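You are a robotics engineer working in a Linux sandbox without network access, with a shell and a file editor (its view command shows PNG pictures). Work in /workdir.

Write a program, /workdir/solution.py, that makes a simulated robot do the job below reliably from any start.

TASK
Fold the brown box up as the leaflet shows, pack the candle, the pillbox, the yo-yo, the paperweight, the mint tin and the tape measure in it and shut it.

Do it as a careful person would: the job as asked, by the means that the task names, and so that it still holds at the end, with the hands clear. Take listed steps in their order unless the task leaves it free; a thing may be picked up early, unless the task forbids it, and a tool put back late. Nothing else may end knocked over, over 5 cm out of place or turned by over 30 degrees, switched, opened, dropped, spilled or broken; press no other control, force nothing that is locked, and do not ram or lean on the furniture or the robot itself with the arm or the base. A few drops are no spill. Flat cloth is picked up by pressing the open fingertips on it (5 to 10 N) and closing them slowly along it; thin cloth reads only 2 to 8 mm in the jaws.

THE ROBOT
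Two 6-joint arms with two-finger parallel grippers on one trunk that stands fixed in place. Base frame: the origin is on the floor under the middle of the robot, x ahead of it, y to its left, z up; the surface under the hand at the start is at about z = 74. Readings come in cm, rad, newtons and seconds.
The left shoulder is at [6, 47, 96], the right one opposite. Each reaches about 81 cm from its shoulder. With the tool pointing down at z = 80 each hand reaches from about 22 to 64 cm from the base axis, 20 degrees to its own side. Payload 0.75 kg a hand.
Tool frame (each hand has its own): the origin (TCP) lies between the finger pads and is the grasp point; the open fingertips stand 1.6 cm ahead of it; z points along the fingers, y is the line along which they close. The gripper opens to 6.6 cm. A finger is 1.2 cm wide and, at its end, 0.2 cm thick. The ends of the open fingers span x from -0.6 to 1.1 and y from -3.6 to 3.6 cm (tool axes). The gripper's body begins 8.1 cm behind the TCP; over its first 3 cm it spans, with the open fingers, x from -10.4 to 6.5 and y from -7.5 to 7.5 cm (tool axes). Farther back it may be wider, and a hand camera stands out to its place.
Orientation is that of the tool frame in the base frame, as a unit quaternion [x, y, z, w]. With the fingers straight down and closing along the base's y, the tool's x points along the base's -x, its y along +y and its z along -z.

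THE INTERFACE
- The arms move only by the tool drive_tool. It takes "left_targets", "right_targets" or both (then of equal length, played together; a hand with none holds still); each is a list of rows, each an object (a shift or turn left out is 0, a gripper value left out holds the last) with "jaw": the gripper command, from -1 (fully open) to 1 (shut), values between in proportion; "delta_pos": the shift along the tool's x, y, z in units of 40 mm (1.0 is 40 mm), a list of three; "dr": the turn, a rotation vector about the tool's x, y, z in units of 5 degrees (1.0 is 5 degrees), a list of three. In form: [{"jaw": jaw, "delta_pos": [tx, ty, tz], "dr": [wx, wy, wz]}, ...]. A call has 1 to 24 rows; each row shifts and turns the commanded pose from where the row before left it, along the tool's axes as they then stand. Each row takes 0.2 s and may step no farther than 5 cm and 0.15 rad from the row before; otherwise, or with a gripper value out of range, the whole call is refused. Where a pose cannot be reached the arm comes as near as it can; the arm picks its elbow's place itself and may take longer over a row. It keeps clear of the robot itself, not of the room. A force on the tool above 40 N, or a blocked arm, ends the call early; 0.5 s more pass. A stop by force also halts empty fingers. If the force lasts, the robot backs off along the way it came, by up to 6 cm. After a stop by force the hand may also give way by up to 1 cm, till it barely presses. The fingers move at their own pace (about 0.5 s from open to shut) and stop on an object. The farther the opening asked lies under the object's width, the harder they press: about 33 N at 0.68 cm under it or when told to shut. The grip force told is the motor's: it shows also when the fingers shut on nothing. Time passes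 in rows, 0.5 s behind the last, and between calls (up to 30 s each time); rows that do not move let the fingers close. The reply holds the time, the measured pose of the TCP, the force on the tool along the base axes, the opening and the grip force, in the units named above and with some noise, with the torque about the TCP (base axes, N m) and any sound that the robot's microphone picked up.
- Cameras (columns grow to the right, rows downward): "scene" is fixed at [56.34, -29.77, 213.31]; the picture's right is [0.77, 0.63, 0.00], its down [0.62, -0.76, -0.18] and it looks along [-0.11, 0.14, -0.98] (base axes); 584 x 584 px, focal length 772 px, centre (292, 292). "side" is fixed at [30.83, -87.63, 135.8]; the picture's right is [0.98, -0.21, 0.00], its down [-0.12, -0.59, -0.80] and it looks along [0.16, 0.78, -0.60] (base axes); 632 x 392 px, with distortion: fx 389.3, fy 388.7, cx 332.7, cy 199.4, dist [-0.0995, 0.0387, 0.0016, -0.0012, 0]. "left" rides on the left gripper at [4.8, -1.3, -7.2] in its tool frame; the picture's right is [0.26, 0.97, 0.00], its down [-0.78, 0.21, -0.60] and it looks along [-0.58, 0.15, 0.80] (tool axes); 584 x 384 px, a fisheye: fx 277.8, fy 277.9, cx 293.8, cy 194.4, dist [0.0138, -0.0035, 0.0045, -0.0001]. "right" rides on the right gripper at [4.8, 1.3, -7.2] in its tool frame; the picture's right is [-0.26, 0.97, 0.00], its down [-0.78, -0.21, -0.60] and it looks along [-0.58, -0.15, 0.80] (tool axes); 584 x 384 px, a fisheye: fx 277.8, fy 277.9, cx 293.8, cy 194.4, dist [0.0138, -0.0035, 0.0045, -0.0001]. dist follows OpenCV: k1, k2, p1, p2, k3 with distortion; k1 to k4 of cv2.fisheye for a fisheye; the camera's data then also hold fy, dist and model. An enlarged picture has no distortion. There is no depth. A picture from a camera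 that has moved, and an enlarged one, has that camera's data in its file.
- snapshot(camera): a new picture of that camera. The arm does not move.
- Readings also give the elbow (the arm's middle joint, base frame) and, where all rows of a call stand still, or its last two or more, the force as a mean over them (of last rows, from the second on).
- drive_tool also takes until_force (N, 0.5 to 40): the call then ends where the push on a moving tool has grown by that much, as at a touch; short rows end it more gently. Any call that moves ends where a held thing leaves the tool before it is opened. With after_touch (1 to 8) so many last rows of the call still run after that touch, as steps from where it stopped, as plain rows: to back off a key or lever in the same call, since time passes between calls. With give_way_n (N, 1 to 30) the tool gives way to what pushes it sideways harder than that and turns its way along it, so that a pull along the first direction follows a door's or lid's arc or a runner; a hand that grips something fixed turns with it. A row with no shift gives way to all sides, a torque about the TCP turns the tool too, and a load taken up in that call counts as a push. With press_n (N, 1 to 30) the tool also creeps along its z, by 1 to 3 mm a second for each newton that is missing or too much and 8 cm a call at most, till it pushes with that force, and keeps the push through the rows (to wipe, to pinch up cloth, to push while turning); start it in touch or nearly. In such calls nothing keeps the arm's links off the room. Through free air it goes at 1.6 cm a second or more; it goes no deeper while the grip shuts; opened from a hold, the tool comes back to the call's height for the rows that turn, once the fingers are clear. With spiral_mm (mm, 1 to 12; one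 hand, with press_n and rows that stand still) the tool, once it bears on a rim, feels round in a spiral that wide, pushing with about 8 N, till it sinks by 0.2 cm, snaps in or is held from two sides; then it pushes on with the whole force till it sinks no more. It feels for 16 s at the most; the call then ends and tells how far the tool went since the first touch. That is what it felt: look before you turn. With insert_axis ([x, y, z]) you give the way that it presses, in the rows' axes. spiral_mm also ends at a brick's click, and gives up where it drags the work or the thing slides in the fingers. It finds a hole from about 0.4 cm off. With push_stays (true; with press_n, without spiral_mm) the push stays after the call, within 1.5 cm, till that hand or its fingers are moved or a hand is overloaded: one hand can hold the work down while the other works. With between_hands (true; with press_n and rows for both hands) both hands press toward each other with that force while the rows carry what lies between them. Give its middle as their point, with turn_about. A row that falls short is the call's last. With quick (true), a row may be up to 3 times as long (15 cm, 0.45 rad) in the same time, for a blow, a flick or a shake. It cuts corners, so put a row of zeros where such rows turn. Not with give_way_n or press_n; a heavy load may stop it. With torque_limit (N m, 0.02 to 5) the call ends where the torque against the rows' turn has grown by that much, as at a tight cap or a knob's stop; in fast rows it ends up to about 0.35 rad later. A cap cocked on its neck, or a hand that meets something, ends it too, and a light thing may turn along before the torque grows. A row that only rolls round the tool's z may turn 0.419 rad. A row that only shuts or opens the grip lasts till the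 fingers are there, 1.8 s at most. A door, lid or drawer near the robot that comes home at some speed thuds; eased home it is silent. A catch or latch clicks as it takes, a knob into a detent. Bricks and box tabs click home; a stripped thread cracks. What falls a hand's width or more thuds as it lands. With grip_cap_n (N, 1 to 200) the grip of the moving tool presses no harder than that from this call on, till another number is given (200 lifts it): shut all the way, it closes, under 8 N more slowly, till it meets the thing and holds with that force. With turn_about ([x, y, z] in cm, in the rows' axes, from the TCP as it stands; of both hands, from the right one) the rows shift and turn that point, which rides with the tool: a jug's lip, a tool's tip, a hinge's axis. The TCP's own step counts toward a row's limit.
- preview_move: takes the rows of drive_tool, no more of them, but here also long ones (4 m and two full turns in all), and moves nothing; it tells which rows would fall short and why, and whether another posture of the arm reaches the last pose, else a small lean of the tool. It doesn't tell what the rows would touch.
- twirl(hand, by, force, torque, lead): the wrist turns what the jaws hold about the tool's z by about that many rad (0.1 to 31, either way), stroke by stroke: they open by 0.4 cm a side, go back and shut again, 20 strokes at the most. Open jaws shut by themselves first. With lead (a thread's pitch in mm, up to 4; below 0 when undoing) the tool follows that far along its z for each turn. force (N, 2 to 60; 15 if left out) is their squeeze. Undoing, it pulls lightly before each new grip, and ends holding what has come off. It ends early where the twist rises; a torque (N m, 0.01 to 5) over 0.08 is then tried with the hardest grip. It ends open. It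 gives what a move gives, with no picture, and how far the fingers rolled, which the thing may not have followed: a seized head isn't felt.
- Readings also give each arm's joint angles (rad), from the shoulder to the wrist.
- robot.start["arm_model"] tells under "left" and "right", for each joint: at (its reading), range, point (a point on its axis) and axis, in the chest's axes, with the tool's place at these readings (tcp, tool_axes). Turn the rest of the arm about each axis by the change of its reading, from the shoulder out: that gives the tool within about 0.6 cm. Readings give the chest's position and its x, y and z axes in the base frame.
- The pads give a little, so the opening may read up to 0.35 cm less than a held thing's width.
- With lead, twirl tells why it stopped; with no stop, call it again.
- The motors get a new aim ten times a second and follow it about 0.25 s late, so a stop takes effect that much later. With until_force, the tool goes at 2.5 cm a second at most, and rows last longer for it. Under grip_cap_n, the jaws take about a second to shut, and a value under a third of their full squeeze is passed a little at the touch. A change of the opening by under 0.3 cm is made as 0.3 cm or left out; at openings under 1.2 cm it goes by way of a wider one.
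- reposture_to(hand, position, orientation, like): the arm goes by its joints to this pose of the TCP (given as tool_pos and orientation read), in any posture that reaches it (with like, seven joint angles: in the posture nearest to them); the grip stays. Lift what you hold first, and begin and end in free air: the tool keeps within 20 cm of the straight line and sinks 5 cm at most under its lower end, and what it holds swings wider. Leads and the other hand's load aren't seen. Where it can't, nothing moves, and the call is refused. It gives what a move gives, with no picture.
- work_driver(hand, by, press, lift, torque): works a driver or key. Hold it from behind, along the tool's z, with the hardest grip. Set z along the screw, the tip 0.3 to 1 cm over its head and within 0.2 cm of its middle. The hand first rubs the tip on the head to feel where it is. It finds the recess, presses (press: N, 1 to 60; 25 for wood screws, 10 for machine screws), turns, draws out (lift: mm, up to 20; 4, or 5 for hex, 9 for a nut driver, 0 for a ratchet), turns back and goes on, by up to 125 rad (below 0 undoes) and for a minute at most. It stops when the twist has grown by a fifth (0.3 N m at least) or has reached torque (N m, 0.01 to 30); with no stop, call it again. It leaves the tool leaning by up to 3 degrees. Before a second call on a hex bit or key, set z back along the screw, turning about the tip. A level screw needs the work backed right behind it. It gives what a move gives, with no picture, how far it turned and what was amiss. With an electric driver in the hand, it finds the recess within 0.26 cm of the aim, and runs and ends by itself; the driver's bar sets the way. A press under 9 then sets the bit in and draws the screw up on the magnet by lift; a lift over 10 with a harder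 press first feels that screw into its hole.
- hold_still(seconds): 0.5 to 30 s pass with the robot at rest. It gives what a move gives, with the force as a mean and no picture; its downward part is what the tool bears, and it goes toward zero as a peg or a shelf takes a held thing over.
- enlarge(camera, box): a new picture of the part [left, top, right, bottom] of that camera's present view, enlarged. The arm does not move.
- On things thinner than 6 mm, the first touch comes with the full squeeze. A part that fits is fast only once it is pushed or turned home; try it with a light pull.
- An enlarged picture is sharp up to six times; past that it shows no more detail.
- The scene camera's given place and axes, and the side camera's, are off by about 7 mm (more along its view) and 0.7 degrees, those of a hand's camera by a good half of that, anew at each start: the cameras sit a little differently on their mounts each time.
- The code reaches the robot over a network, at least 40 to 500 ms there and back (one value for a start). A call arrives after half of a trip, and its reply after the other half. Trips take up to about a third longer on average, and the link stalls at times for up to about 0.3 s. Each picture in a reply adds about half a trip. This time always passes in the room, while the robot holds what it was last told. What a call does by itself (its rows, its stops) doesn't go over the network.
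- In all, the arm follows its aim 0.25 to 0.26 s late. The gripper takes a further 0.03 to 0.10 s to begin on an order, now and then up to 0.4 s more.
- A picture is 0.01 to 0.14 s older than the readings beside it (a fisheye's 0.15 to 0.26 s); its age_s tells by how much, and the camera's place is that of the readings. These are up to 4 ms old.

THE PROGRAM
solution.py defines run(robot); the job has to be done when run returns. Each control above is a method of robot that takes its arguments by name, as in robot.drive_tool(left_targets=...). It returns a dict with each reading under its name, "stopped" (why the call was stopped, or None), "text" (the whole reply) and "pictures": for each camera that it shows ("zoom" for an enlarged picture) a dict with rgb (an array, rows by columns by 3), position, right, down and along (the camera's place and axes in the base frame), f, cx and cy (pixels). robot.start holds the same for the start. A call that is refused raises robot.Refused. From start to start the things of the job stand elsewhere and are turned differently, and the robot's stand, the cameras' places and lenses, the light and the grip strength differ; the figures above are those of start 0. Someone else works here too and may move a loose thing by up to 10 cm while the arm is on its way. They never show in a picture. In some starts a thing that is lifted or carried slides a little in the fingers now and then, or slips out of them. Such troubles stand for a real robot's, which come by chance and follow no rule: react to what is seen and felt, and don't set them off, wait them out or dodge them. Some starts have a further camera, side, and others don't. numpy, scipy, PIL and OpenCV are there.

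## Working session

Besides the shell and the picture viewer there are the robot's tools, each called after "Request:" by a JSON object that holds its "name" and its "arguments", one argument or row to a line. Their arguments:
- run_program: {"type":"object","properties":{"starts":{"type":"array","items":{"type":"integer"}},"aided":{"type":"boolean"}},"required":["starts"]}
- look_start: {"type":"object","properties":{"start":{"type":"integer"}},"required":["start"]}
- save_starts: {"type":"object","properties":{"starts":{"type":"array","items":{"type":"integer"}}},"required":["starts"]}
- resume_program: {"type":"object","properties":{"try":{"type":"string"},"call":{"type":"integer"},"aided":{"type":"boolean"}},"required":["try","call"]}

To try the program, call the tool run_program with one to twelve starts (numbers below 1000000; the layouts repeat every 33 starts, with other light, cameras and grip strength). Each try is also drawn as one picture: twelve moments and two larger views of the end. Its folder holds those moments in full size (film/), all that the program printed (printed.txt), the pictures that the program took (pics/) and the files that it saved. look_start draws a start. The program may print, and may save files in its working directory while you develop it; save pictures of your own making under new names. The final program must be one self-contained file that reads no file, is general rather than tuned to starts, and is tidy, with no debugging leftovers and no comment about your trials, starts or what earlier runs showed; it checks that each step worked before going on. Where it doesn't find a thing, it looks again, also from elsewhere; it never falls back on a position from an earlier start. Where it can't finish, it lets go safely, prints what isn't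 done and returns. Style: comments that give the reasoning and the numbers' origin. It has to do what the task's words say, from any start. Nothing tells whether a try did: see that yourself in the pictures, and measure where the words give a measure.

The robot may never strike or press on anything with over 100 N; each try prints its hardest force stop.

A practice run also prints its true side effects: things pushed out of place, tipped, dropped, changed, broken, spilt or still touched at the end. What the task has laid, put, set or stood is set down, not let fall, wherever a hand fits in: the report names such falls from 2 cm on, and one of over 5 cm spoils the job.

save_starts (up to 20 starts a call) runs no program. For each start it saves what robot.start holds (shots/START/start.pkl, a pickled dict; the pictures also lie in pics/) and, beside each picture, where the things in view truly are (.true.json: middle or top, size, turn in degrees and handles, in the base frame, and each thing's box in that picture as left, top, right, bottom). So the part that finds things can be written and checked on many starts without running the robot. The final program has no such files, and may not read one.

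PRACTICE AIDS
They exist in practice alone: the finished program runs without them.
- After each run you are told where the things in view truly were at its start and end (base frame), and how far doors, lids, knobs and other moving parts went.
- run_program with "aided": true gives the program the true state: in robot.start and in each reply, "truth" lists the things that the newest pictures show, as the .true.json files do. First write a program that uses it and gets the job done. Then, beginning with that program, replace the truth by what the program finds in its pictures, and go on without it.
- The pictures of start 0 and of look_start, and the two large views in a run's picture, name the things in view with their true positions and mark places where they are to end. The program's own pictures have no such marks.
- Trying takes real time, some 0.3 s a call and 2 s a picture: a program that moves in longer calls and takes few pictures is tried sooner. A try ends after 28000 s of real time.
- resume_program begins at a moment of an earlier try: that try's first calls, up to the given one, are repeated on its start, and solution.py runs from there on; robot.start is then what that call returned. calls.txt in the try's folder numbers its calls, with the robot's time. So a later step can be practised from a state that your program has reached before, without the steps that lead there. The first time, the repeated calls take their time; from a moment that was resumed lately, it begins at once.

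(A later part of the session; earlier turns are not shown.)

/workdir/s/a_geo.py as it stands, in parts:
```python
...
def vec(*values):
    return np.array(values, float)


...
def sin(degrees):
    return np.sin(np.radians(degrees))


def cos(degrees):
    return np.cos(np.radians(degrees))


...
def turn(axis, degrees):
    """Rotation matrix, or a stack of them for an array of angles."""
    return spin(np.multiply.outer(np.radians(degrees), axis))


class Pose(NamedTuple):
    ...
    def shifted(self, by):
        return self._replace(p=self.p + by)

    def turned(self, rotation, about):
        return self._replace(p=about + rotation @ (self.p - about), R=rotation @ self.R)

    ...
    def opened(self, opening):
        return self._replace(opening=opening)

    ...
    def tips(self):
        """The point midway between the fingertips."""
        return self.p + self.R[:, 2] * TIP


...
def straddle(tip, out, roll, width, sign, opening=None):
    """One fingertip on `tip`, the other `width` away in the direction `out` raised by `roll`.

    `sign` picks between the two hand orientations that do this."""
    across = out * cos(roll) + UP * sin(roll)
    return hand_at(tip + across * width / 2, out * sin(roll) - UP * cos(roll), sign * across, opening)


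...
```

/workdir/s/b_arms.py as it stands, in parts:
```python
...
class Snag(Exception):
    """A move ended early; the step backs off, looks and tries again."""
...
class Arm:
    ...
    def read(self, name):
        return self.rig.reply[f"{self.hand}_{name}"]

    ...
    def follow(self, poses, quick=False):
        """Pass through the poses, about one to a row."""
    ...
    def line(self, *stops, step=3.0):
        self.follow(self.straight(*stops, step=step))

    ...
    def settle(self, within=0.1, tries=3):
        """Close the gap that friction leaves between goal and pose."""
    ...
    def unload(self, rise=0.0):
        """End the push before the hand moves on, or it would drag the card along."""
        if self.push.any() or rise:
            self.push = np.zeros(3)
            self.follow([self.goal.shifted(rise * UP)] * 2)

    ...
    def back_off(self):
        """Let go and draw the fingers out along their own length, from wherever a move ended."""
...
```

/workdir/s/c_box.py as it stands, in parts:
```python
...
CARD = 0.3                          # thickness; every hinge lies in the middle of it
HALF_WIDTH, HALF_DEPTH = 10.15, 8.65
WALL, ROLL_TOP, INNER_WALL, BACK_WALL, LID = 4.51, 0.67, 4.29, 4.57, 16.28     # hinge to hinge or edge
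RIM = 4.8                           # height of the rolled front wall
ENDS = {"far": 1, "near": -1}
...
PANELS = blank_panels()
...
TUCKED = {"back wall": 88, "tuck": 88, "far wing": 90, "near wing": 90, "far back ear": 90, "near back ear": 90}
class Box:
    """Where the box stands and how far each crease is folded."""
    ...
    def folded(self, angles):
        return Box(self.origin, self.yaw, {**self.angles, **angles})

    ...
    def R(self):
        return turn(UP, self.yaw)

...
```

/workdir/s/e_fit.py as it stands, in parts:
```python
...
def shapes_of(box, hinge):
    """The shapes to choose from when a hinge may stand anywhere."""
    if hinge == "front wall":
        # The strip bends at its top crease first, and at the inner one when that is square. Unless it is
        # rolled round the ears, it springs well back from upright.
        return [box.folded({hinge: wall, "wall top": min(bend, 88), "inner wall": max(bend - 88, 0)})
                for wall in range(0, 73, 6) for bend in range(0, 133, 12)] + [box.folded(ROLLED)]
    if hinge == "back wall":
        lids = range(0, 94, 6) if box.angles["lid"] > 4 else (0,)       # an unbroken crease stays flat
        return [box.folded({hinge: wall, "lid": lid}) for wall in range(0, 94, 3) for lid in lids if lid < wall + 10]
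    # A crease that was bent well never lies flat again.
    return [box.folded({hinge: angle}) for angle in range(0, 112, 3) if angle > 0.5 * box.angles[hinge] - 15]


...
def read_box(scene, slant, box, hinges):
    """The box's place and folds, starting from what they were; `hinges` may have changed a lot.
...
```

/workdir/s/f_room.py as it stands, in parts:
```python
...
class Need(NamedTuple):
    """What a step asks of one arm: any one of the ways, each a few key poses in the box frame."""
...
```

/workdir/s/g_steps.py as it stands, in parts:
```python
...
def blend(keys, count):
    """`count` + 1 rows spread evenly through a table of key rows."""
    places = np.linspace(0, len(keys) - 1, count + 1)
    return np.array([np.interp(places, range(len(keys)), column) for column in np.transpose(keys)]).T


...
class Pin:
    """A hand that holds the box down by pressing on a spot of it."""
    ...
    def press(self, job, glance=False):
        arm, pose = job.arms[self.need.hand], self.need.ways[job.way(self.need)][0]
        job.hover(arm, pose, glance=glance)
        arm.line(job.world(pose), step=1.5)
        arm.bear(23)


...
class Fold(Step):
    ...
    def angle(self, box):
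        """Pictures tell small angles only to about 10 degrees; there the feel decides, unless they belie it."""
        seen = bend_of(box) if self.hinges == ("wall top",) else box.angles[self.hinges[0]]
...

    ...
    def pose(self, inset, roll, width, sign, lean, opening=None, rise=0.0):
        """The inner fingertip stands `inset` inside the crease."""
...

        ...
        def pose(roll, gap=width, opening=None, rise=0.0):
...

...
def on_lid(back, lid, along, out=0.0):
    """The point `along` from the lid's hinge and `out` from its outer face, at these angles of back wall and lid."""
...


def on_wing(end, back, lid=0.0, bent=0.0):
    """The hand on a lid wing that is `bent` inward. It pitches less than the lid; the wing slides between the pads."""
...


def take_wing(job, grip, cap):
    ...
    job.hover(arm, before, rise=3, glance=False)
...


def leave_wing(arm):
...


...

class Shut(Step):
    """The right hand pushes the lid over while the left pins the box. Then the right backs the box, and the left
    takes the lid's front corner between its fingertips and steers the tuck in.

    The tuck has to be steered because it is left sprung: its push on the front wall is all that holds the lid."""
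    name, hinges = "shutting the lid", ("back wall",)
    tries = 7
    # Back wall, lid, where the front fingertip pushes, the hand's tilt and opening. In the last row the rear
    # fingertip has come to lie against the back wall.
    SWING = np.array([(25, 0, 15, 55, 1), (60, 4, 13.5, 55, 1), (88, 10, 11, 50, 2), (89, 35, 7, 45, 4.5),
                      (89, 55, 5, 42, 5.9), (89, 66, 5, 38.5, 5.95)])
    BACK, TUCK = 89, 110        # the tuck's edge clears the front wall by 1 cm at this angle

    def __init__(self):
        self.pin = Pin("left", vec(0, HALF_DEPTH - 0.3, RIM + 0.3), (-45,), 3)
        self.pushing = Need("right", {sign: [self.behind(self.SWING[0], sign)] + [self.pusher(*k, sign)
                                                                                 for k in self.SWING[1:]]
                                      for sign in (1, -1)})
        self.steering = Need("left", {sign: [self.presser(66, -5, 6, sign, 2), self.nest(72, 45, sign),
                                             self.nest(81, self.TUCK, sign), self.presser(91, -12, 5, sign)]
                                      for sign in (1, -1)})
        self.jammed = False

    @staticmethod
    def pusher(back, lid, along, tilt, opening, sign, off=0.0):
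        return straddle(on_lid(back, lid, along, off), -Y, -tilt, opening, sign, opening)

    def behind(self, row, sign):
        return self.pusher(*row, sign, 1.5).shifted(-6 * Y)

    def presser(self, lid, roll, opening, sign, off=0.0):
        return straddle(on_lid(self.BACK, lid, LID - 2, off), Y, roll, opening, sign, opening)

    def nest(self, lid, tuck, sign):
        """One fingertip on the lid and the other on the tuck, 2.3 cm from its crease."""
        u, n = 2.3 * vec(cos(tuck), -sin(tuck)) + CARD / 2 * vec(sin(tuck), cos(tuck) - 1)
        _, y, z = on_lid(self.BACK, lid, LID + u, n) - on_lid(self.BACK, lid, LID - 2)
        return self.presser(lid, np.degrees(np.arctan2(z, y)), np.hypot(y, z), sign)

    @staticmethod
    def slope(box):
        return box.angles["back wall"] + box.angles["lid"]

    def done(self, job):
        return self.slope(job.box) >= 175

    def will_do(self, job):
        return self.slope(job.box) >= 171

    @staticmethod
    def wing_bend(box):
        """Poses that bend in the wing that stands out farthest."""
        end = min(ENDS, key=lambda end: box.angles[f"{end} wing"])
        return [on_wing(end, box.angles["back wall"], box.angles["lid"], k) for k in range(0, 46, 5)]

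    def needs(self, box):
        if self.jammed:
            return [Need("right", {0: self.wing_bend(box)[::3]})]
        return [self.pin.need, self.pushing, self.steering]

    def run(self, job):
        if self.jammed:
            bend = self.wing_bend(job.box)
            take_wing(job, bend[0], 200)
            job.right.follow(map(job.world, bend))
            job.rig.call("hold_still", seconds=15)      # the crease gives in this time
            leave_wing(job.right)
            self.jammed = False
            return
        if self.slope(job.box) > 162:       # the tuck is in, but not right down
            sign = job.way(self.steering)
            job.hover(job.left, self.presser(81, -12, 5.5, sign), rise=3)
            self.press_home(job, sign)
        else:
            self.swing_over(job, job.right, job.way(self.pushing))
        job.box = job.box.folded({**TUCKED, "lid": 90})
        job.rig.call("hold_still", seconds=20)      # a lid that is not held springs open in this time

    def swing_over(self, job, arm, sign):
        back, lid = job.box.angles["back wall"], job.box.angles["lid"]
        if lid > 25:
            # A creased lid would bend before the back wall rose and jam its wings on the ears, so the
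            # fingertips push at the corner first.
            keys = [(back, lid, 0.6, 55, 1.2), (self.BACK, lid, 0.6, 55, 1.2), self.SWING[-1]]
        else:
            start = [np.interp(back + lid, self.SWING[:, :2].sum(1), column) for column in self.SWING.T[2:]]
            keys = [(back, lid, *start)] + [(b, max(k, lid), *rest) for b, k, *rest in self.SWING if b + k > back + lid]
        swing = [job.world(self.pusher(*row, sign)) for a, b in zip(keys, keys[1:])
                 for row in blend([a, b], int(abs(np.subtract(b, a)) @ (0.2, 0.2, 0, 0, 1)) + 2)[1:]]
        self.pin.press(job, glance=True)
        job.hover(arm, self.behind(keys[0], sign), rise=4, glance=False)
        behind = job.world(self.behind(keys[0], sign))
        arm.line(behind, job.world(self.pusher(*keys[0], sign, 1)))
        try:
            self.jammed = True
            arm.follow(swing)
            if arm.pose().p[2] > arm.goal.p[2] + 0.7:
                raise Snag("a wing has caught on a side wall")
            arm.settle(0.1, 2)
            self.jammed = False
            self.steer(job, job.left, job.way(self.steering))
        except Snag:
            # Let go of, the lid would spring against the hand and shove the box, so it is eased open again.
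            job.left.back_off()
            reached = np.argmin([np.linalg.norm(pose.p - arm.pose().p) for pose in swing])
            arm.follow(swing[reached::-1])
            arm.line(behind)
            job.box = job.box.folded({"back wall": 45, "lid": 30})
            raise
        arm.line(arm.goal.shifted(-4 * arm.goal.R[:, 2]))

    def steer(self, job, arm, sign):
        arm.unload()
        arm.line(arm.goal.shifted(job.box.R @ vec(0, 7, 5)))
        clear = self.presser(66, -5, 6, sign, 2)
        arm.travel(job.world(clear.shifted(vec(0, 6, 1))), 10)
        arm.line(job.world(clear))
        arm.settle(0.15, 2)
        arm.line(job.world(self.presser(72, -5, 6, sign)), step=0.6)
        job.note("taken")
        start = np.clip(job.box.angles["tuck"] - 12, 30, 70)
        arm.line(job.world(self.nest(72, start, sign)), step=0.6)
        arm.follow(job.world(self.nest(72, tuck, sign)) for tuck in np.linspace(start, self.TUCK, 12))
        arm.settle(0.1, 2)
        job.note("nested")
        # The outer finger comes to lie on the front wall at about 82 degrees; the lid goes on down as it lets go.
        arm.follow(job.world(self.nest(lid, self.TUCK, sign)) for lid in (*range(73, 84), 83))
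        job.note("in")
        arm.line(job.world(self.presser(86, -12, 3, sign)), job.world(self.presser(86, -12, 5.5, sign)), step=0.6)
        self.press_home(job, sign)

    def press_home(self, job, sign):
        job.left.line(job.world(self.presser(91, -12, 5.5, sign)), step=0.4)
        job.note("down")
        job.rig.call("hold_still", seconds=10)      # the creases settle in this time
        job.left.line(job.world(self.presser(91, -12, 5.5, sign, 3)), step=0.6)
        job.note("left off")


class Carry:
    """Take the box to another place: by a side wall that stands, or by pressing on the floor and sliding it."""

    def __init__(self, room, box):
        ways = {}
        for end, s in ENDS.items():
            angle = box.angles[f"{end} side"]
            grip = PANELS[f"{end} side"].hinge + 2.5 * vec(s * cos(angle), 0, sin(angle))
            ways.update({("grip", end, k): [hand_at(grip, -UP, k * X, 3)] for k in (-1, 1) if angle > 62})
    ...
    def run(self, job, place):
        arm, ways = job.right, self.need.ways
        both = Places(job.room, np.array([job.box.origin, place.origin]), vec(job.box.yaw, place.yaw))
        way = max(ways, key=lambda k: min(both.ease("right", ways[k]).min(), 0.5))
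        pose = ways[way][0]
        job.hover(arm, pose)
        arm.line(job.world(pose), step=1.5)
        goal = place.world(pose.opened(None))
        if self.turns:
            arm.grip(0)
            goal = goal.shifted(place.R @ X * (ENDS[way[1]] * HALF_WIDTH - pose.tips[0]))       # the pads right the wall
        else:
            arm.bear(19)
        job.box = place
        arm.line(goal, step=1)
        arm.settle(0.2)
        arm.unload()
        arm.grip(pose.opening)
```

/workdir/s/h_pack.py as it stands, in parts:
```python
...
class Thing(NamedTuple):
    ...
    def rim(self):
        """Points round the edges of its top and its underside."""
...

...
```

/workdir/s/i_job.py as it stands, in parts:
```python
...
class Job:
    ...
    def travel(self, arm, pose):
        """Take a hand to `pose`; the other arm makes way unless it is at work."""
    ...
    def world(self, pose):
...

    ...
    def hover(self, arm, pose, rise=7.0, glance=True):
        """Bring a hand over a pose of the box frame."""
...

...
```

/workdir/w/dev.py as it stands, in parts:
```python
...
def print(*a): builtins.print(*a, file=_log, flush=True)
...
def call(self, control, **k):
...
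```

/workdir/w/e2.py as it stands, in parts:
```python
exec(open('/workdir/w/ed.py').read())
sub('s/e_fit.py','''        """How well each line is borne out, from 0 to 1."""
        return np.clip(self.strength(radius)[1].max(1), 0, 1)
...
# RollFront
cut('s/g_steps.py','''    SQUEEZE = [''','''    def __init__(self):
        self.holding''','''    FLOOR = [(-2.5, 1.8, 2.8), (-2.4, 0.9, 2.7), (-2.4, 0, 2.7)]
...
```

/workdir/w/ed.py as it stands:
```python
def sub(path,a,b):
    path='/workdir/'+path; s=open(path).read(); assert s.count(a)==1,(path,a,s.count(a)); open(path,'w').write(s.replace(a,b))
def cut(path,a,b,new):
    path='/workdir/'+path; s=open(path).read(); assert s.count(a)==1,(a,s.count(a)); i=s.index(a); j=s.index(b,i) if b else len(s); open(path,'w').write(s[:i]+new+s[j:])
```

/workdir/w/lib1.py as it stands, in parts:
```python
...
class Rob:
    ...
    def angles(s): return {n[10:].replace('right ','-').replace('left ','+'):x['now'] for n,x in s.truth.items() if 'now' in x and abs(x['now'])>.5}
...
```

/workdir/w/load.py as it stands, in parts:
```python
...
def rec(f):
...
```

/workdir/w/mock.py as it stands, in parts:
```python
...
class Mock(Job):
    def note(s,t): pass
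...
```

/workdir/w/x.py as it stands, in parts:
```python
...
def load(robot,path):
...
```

```bash
cd /workdir && sed -n 1,400p runs/084_start51/trace.txt | awk '($1>=1170 && $1<=1180)||($1>=1203 && $1<=1213)||($1>=1345 && $1<=1355)||($1>=1394 && $1<=1402)' | sed 's/  */ /g; s/\[ /[/g; s/ \]/]/g; s/\. / /g; s/ way .*//' | cut -c1-150; python3 - <<'E'
import pickle,glob
for f in sorted(glob.glob('/workdir/runs/084_start51/d*.pkl')):
    d=pickle.load(open(f,'rb')); T=d['truth']; print(f[-13:],d['n'],{k[10:]:v.get('now') for k,v in T.items() if 'brown box ' in k and 'now' in v and k in d['newest']})
E
```

```text
1170 1965 r 5 [-0 -26.57 8.] e [0.16 -0.15 -0.14] F [9 -3 -8.] p0 w1.0/0.99 f0.1 r [0.1 -0.3 0.3] box [0.3 -0.2] 0 27.9
1171 1970 r 20 [0 -7.37 13.61] e [0.27 -0.32 0.14] F [-6 -4 3.] p0 w2.6/2.55 f0.0 r [0.1 -0.6 -0.2] box [0.3 -0.2] 0 27.9
1172 1974 r 18 [0 -6.59 5.12] e [0.41 -0.04 0.25] F [-5 -5 7.] p0 w6.0/6.08 f1.2 r [0.4 -0.4 -0.2] box [0.3 -0.2] 0 90.9
1173 1975 r 1 [0 -6.59 5.12] e [0.21 -0.14 0.] F [3 1 2.] p0 w6.0/6.08 f0.8 r [0.5 -0.6 -0.3] box [0.3 -0.2] 0 90.9
1174 1976 r 1 [0 -6.59 5.12] e [0.04 -0.16 -0.04] F [9 4 -6.] p0 w6.0/6.04 f0.1 r [0.3 -0.4 -0.6] box [0.3 -0.2] 0 90.9
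1175 1977 l 2 [-0 8.35 5.1] e [-0.09 -0.13 -0.09] F [-4 3 6.] p0 w3.0/2.96 f0.0 r [0.3 -0.1 -0.1] box [0.3 -0.2] 0 90.9
1176 1978 l 3 [-0 15.35 10.1] e [0.23 0.06 -0.24] F [9 -7 -7.] p0 w3.0/3.0 f0.1 r [0.2 0.2 0.5] box [0.3 -0.2] 0 90.9
1177 1981 l 14 Q [-0 12.29 13.44] e [-0.12 -0.04 -0.08] F [-13 16 -2.] p0 w6.0/6.0 f0.1 r [0.4 0.2 0.3] box [0.3 -0.2] 0 90.9
1178 1982 l 3 [-0 6.29 12.44] e [0.09 0.19 -0.02] F [-9 12 -1.] p0 w6.0/6.0 f0.0 r [0.1 0.1 0.2] box [0.3 -0.2] 0 90.9
1179 1983 l 2 [0.09 6.48 12.81] e [-0.12 0.21 -0.84] F [-6 8 -2.] p0 w6.0/6.0 f0.1 r [0.8 0.5 -0.] box [0.3 -0.2] 0 90.9
1180 1984 l 2 [0.09 6.48 12.81] e [-0.05 0.12 -0.21] F [-5 7 1.] p0 w6.6/6.61 f0.0 r [0.4 0.2 0.3] box [0.3 -0.2] 0 90.9
1203 2044 l 2 [-0 8.35 5.1] e [-0.13 0.11 -0.22] F [-6 4 21.] p27 w3.0/3.0 f0.0 r [0.1 -0.2 0.2] box [0.3 -0.2] 0 49.1
1204 2049 r 20 Q [-0 -19.59 25.33] e [0.04 -0.17 -0.06] F [-6 -0 -0.] p0 w1.2/1.22 f0.1 r [-0 -0.4 0.2] box [0.3 -0.2] 0 49.1
1205 2051 r 7 Q [-0 -19.59 7.54] e [-0.07 -0.05 -0.] F [-7 -1 4.] p0 w1.2/1.22 f0.0 r [0 -0.1 0.4] box [0.3 -0.2] 0 49.0
1206 2052 r 5 [0 -13.1 3.62] e [0.09 -0.05 0.01] F [-6 -1 5.] p0 w1.2/1.22 f0.2 r [-0.1 -0.3 0.6] box [0.3 -0.2] 0 49.0
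1207 2057 r 20 [0 -7.05 5.33] e [0.7 -1.13 0.2] F [-5 -11 -2.] p0 w5.2/5.21 f0.1 r [0.3 -0.6 -0.1] box [0.4 -0.1] 0 90.8
1208 2058 r 2 [-0 -6.59 5.12] e [1.1 -1.7 0.37] F [-8 -16 6.] p0 w6.0/5.93 f0.2 r [0.1 -1.3 -0.7] box [0.6 -0.] 0 91.1
1209 2059 r 1 [-0 -6.59 5.12] e [1.29 -1.57 0.33] F [0 -16 17.] p0 w6.0/5.97 f0.1 r [0.4 -1.9 -1.6] box [0.8 -0.] 0 91.4
1210 2060 r 1 [-0 -6.59 5.12] e [1.33 -1.52 0.31] F [-8 -20 20.] p0 w6.0/5.97 f0.0 r [0.5 -2 -1.7] box [0.8 0.1] 0 91.6
1211 2060 l 2 [-0 8.35 5.1] e [0.26 0.43 -0.26] F [-1 4 5.] p0 w3.0/2.96 f0.0 r [0.2 -0.4 0.3] box [0.8 0.1] 0 91.7
1212 2062 l 3 [0 15.35 10.1] e [0.1 0.32 -0.17] F [8 -8 -6.] p0 w3.0/3.0 f0.1 r [0.1 0.3 0.5] box [0.6 1.2] 0 91.5
1213 2065 l 14 Q [0 12.29 13.44] e [-0.08 0.17 -0.14] F [-13 13 -2.] p0 w6.0/6.0 f0.0 r [0.1 0.1 0.2] box [0.6 1.3] 0 91.5
1346 2414 r 20 Q [-9.66 -9.25 25.15] e [-0 0.03 0.16] F [-6 -8 -2.] p0 w3.0/3.0 f0.0 r [-0 0.9 0.1] box [0.3 0.] 0 49.2
1347 2415 r 4 Q [-9.66 -9.25 19.34] e [-0.11 0.1 0.21] F [0 1 4.] p0 w3.0/3.0 f0.0 r [-0.1 0.8 -0.2] box [0.3 0.] 0 49.2
1348 2417 r 4 [-9.66 -11.16 12.83] e [-0.16 0.05 0.15] F [0 1 4.] p0 w3.0/3.0 f0.1 r [-0.1 0.6 -0.4] box [0.3 0.] 0 49.2
1349 2418 r 1 [-9.66 -11.16 12.83] e [-0.13 -0.13 -0.1] F [-7 -7 2.] p0 w3.0/3.0 f0.0 r [-0.2 0.9 -0.4] box [0.3 0.] 0 49.2
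1350 2418 r 1 [-9.66 -11.16 12.83] e [0.15 0.08 0.04] F [-6 -8 0.] p0 w3.0/3.0 f0.0 r [-0.1 0.7 -0.3] box [0.3 0.] 0 49.2
1351 2419 r 2 [-9.66 -11.16 12.83] e [0.18 0.09 0.07] F [-3 -2 1.] p0 w0.0/0.19 f31.3 r [-0.2 0.8 -0.3] box [0.7 0.1] 0 48.9
1352 2422 r 10 [-8.56 -11.61 12.77] e [0.09 0.37 0.25] F [-8 -6 3.] p0 w0.0/0.19 f31.1 r [-0.1 0.3 0.7] box [4.6 -3.1] 2 39.6
1354 2439 r 2 [-8.56 -11.61 12.77] e [0.22 0.23 0.21] F [-3 -2 3.] p0 w3.0/3.0 f0.4 r [-0.2 0.6 -0.2] box [4.7 -3.2] 0 41.6
1355 2440 r 3 [-5.65 -9.46 18.75] e [0.08 -0.01 0.12] F [-11 -8 -1.] p0 w3.0/3.0 f0.0 r [-0.2 0.8 -0.2] box [4.7 -3.2] 0 41.6
1394 2539 l 2 [0 8.35 5.1] e [-0.13 -0.15 -0.17] F [0 0 23.] p30 w3.0/2.96 f0.0 r [-0.1 -0.1 0.] box [0.3 -0.1] 0 41.9
1395 2544 r 20 Q [0 -23.39 22.21] e [-0.18 -0.04 0.13] F [2 0 5.] p0 w1.2/1.14 f0.1 r [-0.2 0.6 0.1] box [0.3 -0.1] 0 41.9
1396 2545 r 2 Q [0 -23.39 19.22] e [-0.16 -0.12 0.08] F [1 -0 5.] p0 w1.2/1.14 f0.0 r [-0.4 0.5 -0.1] box [0.3 -0.1] 0 41.9
1397 2546 r 5 [0 -16.92 15.39] e [-0.12 0.01 0.44] F [-6 -1 2.] p0 w1.2/1.14 f0.1 r [-0.2 0.4 0.2] box [0.3 -0.1] 0 41.9
1398 2551 r 20 [-0 -6.5 8.05] e [-0.05 -0 0.18] F [-7 -3 4.] p0 w4.9/4.98 f0.3 r [-0.2 0.6 -0.5] box [0.3 -0.1] 0 81.6
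1399 2554 r 9 [0 -6.59 5.12] e [0.13 0.34 1.48] F [-11 -9 22.] p0 w6.0/5.78 f0.1 r [1.3 0.5 -1.] box [0.3 -0.1] 0 91.1
1400 2555 l 3 [-0.09 8.22 5.22] e [-0.06 0.1 -0.2] F [8 -8 -7.] p0 w3.0/3.0 f0.2 r [0.3 0.2 0.2] box [0.3 -0.1] 0 91.2
1401 2556 l 2 [-0.09 8.22 5.22] e [-0.2 0.12 -0.18] F [10 -9 -7.] p0 w4.5/4.48 f0.2 r [0.1 0.4 0.2] box [0.3 -0.1] 0 91.2
1402 2557 l 2 [-0.09 10.35 7.33] e [-0.14 0.07 -0.41] F [10 -9 -9.] p0 w4.5/4.48 f0.2 r [0.2 0.6 0.3] box [0.3 -0.1] 0 91.2
d001_look.pkl 1161 {'right back ear': 101.6, 'back wall': 27.9, 'left back ear': 92.5, 'lid': -0.7, 'right lid wing': 87.3, 'left lid wing': 89.9, 'lid flap': 74.0}
d002_look.pkl 1196 {'right back ear': 101.6, 'back wall': 49.1, 'left back ear': 92.6, 'lid': 33.2, 'right lid wing': 87.3, 'left lid wing': 89.9, 'lid flap': 74.0}
d003_look.pkl 1239 {'right front ear': 89.8, 'right back ear': 101.6, 'back wall': 49.2, 'left back ear': 92.6, 'lid': 33.1, 'right lid wing': 75.1, 'left lid wing': 89.9, 'lid flap': 77.3}
d004_look.pkl 1252 {'right side': 89.1, 'right back ear': 101.6, 'back wall': 48.4, 'left back ear': 92.5, 'lid': 32.7, 'right lid wing': 75.1, 'left lid wing': 89.9, 'lid flap': 77.3}
d005_look.pkl 1295 {'right side': 88.9, 'right back ear': 101.6, 'back wall': 49.7, 'left back ear': 92.6, 'lid': 33.3, 'right lid wing': 74.4, 'left lid wing': 89.8, 'lid flap': 78.8}
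d006_look.pkl 1307 {'right side': 89.4, 'right back ear': 101.6, 'back wall': 49.0, 'left back ear': 92.5, 'lid': 33.0, 'right lid wing': 74.4, 'left lid wing': 89.8, 'lid flap': 78.8}
d007_look.pkl 1331 {'right side': 88.9, 'right back ear': 101.6, 'back wall': 49.4, 'left back ear': 92.5, 'lid': 33.2, 'right lid wing': 72.6, 'left lid wing': 89.8, 'lid flap': 78.7}
d008_look.pkl 1345 {'right front ear': 89.6, 'right side': 88.9, 'right back ear': 101.6, 'back wall': 49.2, 'lid': 33.1, 'right lid wing': 72.6, 'left lid wing': 89.8, 'lid flap': 78.7}
d009_look.pkl 1359 {'right front ear': 89.6, 'right side': 88.9, 'right back ear': 101.4, 'back wall': 41.6, 'lid': 31.3, 'right lid wing': 87.4, 'left lid wing': 89.8, 'lid flap': 78.3}
10_glance.pkl 1363 {'wall top': 85.4, 'inner wall': 93.7, 'left front ear': 89.6, 'back wall': 41.6, 'left side': 88.9, 'left back ear': 92.4, 'lid': 31.3, 'left lid wing': 89.8}
d011_look.pkl 1371 {'right side': 88.9, 'right back ear': 101.4, 'back wall': 41.6, 'left back ear': 92.4, 'lid': 31.3, 'right lid wing': 87.4, 'left lid wing': 89.8, 'lid flap': 78.3}
d012_look.pkl 1385 {'right side': 88.9, 'right back ear': 101.4, 'back wall': 41.9, 'left back ear': 92.3, 'lid': 31.0, 'right lid wing': 87.3, 'left lid wing': 89.8, 'lid flap': 78.3}
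d013_look.pkl 1412 {'right back ear': 101.7, 'back wall': 49.5, 'left back ear': 92.6, 'lid': 33.3, 'right lid wing': 87.3, 'left lid wing': 89.8, 'lid flap': 78.3}
d014_look.pkl 1426 {'right front ear': 89.6, 'right side': 89.0, 'right back ear': 101.6, 'back wall': 48.7, 'lid': 32.9, 'right lid wing': 87.2, 'left lid wing': 89.7, 'lid flap': 78.3}
d015_look.pkl 1443 {'right side': 89.0, 'right back ear': 101.4, 'back wall': 45.1, 'lid': 29.1, 'right lid wing': 87.3, 'left lid wing': 89.7, 'lid flap': 62.7}
```

```bash
cd /workdir && python3 - <<'E'
exec(open('w/ed.py').read())
g='s/g_steps.py'
cut(g,'class Shut(Step):','class Carry:','''class Shut(Step):
    """The right hand pushes the lid over while the left pins the box. Then the right backs the box, and the left
    takes the lid's front corner between its fingertips and steers the tuck in.

    The tuck has to be steered because it is left sprung: its push on the front wall is all that holds the lid."""
    name, hinges = "shutting the lid", ("back wall",)
    tries = 7
    # Back wall, lid, where the front fingertip pushes, the hand's tilt and opening. In the last row the rear
    # fingertip has come to lie against the back wall.
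    SWING = np.array([(25, 0, 15, 55, 1), (60, 4, 13.5, 55, 1), (88, 10, 11, 50, 2), (89, 35, 7, 45, 4.5),
                      (89, 55, 5, 42, 5.9), (89, 66, 5, 38.5, 5.95)])
    BACK, TUCK = 89, 110        # the tuck's edge clears the front wall by 1 cm at this angle

    def __init__(self):
        self.pin = Pin("left", vec(0, HALF_DEPTH - 0.3, RIM + 0.3), (-45,), 3)
        self.pushing = Need("right", {sign: [self.behind(self.SWING[0], sign)]
                                      + [self.pusher(*row, sign) for row in self.SWING[1:]] for sign in (1, -1)})
        self.steering = Need("left", {way: [self.presser(66, -5, 6, way, 2), self.presser(72, -5, 6, way),
                                            self.nest(72, 45, way), self.nest(81, self.TUCK, way),
                                            self.presser(91, -12, 5, way)]
                                      for way in ((1, 0), (-1, 0), (1, -4), (-1, -4))})
        self.jammed = False

    @staticmethod
    def pusher(back, lid, along, tilt, opening, sign, off=0.0):
        return straddle(on_lid(back, lid, along, off), -Y, -tilt, opening, sign, opening)

    def behind(self, row, sign):
        return self.pusher(*row, sign, 1.5).shifted(-6 * Y)

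    def presser(self, lid, roll, opening, way, off=0.0):
        """A way is the hand's sign and its place along the lid's front edge."""
        return straddle(on_lid(self.BACK, lid, LID - 2, off) + way[1] * X, Y, roll, opening, way[0], opening)

    def nest(self, lid, tuck, way):
        """One fingertip on the lid and the other on the tuck, 2.3 cm from its crease."""
        u, n = 2.3 * vec(cos(tuck), -sin(tuck)) + CARD / 2 * vec(sin(tuck), cos(tuck) - 1)
        _, y, z = on_lid(self.BACK, lid, LID + u, n) - on_lid(self.BACK, lid, LID - 2)
        return self.presser(lid, np.degrees(np.arctan2(z, y)), np.hypot(y, z), way)

    @staticmethod
    def slope(box):
        return box.angles["back wall"] + box.angles["lid"]

    def done(self, job):
        return self.slope(job.box) >= 175

    def will_do(self, job):
        return self.slope(job.box) >= 171

    def wing_bend(self, box):
        """Poses that bend a wing in again if a jam has pushed it out."""
        end = min(ENDS, key=lambda end: box.angles[f"{end} wing"])
        pushed_out = self.jammed and box.angles[f"{end} wing"] < 86
        return [on_wing(end, box.angles["back wall"], box.angles["lid"], k) for k in (0, 6, 12, 18)] * pushed_out

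    def needs(self, box):
        bend = self.wing_bend(box)
        return [self.pin.need, Need("right", {0: bend})] if bend else [self.pin.need, self.pushing, self.steering]

    def run(self, job):
        bend, self.jammed = self.wing_bend(job.box), False
        if bend:
            self.pin.press(job, glance=True)
            take_wing(job, bend[0], 20)
            job.right.follow(map(job.world, bend))
            leave_wing(job.right)
            return
        if self.slope(job.box) > 162:       # the tuck is in, but not right down
            way = job.way(self.steering)
            job.hover(job.left, self.presser(81, -12, 5.5, way), rise=3)
            self.press_home(job, way)
        else:
            self.swing_over(job, job.right, job.way(self.pushing))
        job.box = job.box.folded({**TUCKED, "lid": 90})
        job.rig.call("hold_still", seconds=20)      # a lid that is not held springs open in this time

    def swing_over(self, job, arm, sign):
        back, lid = job.box.angles["back wall"], job.box.angles["lid"]
        if lid > 15:
            # A creased lid would bend before the back wall rose and jam its wings on the ears, so the
            # fingertips push at the corner first, and then spread over back wall and lid.
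            keys = [(back, lid, 0.6, 55, 1.2), (self.BACK, lid, 0.6, 55, 1.2), (self.BACK, 35, 5, 60, 6),
                    self.SWING[-1]]
        else:
            start = [np.interp(back + lid, self.SWING[:, :2].sum(1), column) for column in self.SWING.T[2:]]
            keys = [(back, lid, *start)] + [(b, max(k, lid), *rest) for b, k, *rest in self.SWING
                                            if b + k > back + lid]
        swing = [job.world(self.pusher(*row, sign)) for a, b in zip(keys, keys[1:])
                 for row in blend([a, b], int(abs(np.subtract(b, a)) @ (0.2, 0.2, 0, 0, 1)) + 2)[1:]]
        self.pin.press(job, glance=True)
        job.hover(arm, self.behind(keys[0], sign), rise=4, glance=False)
        behind = job.world(self.behind(keys[0], sign))
        arm.line(behind, job.world(self.pusher(*keys[0], sign, 1)))
        try:
            self.jammed = True
            arm.follow(swing)
            job.note("swung")
            if (arm.goal.p - arm.pose().p) @ arm.goal.R[:, 2] > 0.8:       # friction alone leaves half of that
                raise Snag("the lid has jammed")
            arm.settle(0.1, 2)
            self.jammed = False
            self.steer(job, job.left, job.way(self.steering))
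        except Snag:
            # Let go of, the lid would spring against the hand and shove the box, so it is eased open again.
            job.left.back_off()
            reached = np.argmin([np.linalg.norm(pose.p - arm.pose().p) for pose in swing])
            arm.follow(swing[reached::-1])
            arm.line(behind)
            job.box = job.box.folded({"back wall": 48, "lid": 30})
            raise
        arm.line(arm.goal.shifted(-4 * arm.goal.R[:, 2]))

    def steer(self, job, arm, way):
        arm.unload()
        arm.line(arm.goal.shifted(job.box.R @ vec(0, 7, 5)))
        clear = self.presser(66, -5, 6, way, 2)
        arm.travel(job.world(clear.shifted(vec(0, 6, 1))), 10)
        arm.line(job.world(clear))
        arm.settle(0.15, 2)
        arm.line(job.world(self.presser(72, -5, 6, way)), step=0.6)
        job.note("taken")
        start = np.clip(job.box.angles["tuck"] - 12, 30, 70)
        arm.line(job.world(self.nest(72, start, way)), step=0.6)
        arm.follow(job.world(self.nest(72, tuck, way)) for tuck in np.linspace(start, self.TUCK, 12))
        arm.settle(0.1, 2)
        job.note("nested")
        # The outer finger comes to lie on the front wall at about 82 degrees; the lid goes on down as it lets go.
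        arm.follow(job.world(self.nest(lid, self.TUCK, way)) for lid in (*range(73, 84), 83))
        job.note("in")
        arm.line(job.world(self.presser(86, -12, 3, way)), job.world(self.presser(86, -12, 5.5, way)), step=0.6)
        self.press_home(job, way)

    def press_home(self, job, way):
        job.left.line(job.world(self.presser(91, -12, 5.5, way)), step=0.4)
        job.note("down")
        job.rig.call("hold_still", seconds=10)      # the creases settle in this time
        job.left.line(job.world(self.presser(91, -12, 5.5, way, 3)), step=0.6)
        job.note("left off")


''')
sub(g,'''            goal = goal.shifted(place.R @ X * (ENDS[way[1]] * HALF_WIDTH - pose.tips[0]))       # the pads right the wall
''','''            # The pads set the wall's angle. It is left leaning out a little, or a lid wing could land on its rim.
            root, outward = PANELS[f"{way[1]} side"].hinge, turn(Y, 4 * ENDS[way[1]])
            goal = place.world(pose.opened(None).shifted(X * (root - pose.tips)).turned(outward, root))
''')
sub('s/e_fit.py','''        lids = range(0, 94, 6) if box.angles["lid"] > 4 else (0,)       # an unbroken crease stays flat
        return [box.folded({hinge: wall, "lid": lid}) for wall in range(0, 94, 3) for lid in lids if lid < wall + 10]
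''','''        # Both creases spring back by half unless the tuck holds them; one that is unbroken stays flat.
        sprung = [(wall, lid) for wall in range(0, 55, 3) for lid in range(0, 49, 6) if lid < wall + 10]
        held = [(wall, lid) for wall in (84, 87, 90) for lid in range(66, 94, 6)]
        return [box.folded({hinge: wall, "lid": lid}) for wall, lid in sprung + held if box.angles["lid"] > 4 or not lid]
''')
E
python3 - <<'E'
exec(open('/workdir/w/load.py').read())
S=Shut(); p=S.pusher(*S.SWING[-1],1); print(p.R[:,2], [ -vec(0,y,z)@p.R[:,2] for y,z in ((-.56,1.46),(-.39,.99),(-1.7,.37),(.34,1.48),(-.25,.15),(.06,.47),(-.14,.36),(-.04,.25))])
for n in (2,3,5,6,7,9,11,12,13,14,15):
    d=rec(f'/workdir/runs/084_start51/d{n:03d}_look.pkl')
    if not d['hinges']: continue
    f=read_box(d['c'],d['s'],Box(*d['before']),d['hinges']); A=f.box.angles; T=d['truth']
    print(n,d['n'],round(f.share,2),(f.box.origin-T['brown box']['centre'])[:2],[(round(A[h]),T['brown box '+t]['now']) for h,t in (('back wall','back wall'),('lid','lid'),('near wing','right lid wing'),('tuck','lid flap'))])
E
```

```text
[ 0.    0.62 -0.78] [np.float64(1.4912161055215913), np.float64(1.0175627835725614), np.float64(1.3478399003193464), np.float64(0.9466050956847819), np.float64(0.27301988268726696), np.float64(0.3304749555223773), np.float64(0.36889098559613576), np.float64(0.22055262467860826)]
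2 1196 0.85 [-0.27  0.19] [(51, 49.1), (30, 33.2), (86, 87.3), (74, 74.0)]
3 1239 0.91 [-0.19  0.14] [(51, 49.2), (30, 33.1), (76, 75.1), (82, 77.3)]
5 1295 0.54 [-0.1   0.36] [(88, 49.7), (88, 33.3), (90, 74.4), (88, 78.8)]
7 1331 0.57 [-0.2   0.06] [(51, 49.4), (32, 33.2), (72, 72.6), (81, 78.7)]
9 1359 0.49 [-0.77 -3.37] [(88, 41.6), (92, 31.3), (90, 87.4), (88, 78.3)]
13 1412 0.86 [-0.2   0.09] [(42, 49.5), (42, 33.3), (86, 87.3), (76, 78.3)]
15 1443 0.63 [-0.12 -1.22] [(54, 45.1), (24, 29.1), (84, 87.3), (72, 62.7)]
```

```bash
cd /workdir; ls; ls s w; wc -l s/*.py; ls runs | tail -20
```

```text
pics
runs
s
shots
solution.py
start0
trace.txt
w
s:
a_geo.py
b_arms.py
c_box.py
d_cam.py
e_fit.py
f_room.py
g_steps.py
h_pack.py
i_job.py

w:
blank.png
build.sh
cal1.py
dev.py
e1.py
e10.py
e11.py
e2.py
e3.py
e4.py
e5.py
e6.py
e7.py
e8.py
e9.py
e_pinch.py
ed.py
exp_servo.py
fing.py
fit1.pkl
fit1.py
fr1.py
kin.py
last.sh
lib0.py
lib1.py
lifts.py
load.py
m.png
m2.png
map.py
mk.sh
mock.py
mont.py
o1
o2
o2.sh
out.sh
outl.py
p1.py
p2.py
p2_front_ok.py
p3.py
q.py
rect0.py
s_bak10
s_bak10b
s_bak11a
s_bak12a
s_bak13a
s_bak14a
s_bak15a
s_bak9
servo.py
servo2.py
servo3.py
servo4.py
servo5.py
servo6.py
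t1.py
t10.py
t11.py
t12.py
t13.py
t14.py
t15.py
t16.py
t2.py
t20.py
t21.py
t22.py
t23.py
t24.py
t25.py
t3.py
t4.py
t5.py
t6.py
t7.py
t8.py
t9.py
trc.sh
vis0.py
vis1.py
x.py
x1.py
x2.py
x3.py
xbuild.sh
   226 s/a_geo.py
   256 s/b_arms.py
   188 s/c_box.py
   123 s/d_cam.py
   213 s/e_fit.py
   181 s/f_room.py
   732 s/g_steps.py
   455 s/h_pack.py
   281 s/i_job.py
  2655 total
080_start12
080_start13
080_start14
080_start17
080_start18
081_start17
082_start12
083_start33
083_start34
083_start37
083_start40
083_start42
083_start43
083_start45
083_start46
083_start49
083_start50
083_start51
083_start52
084_start51
```

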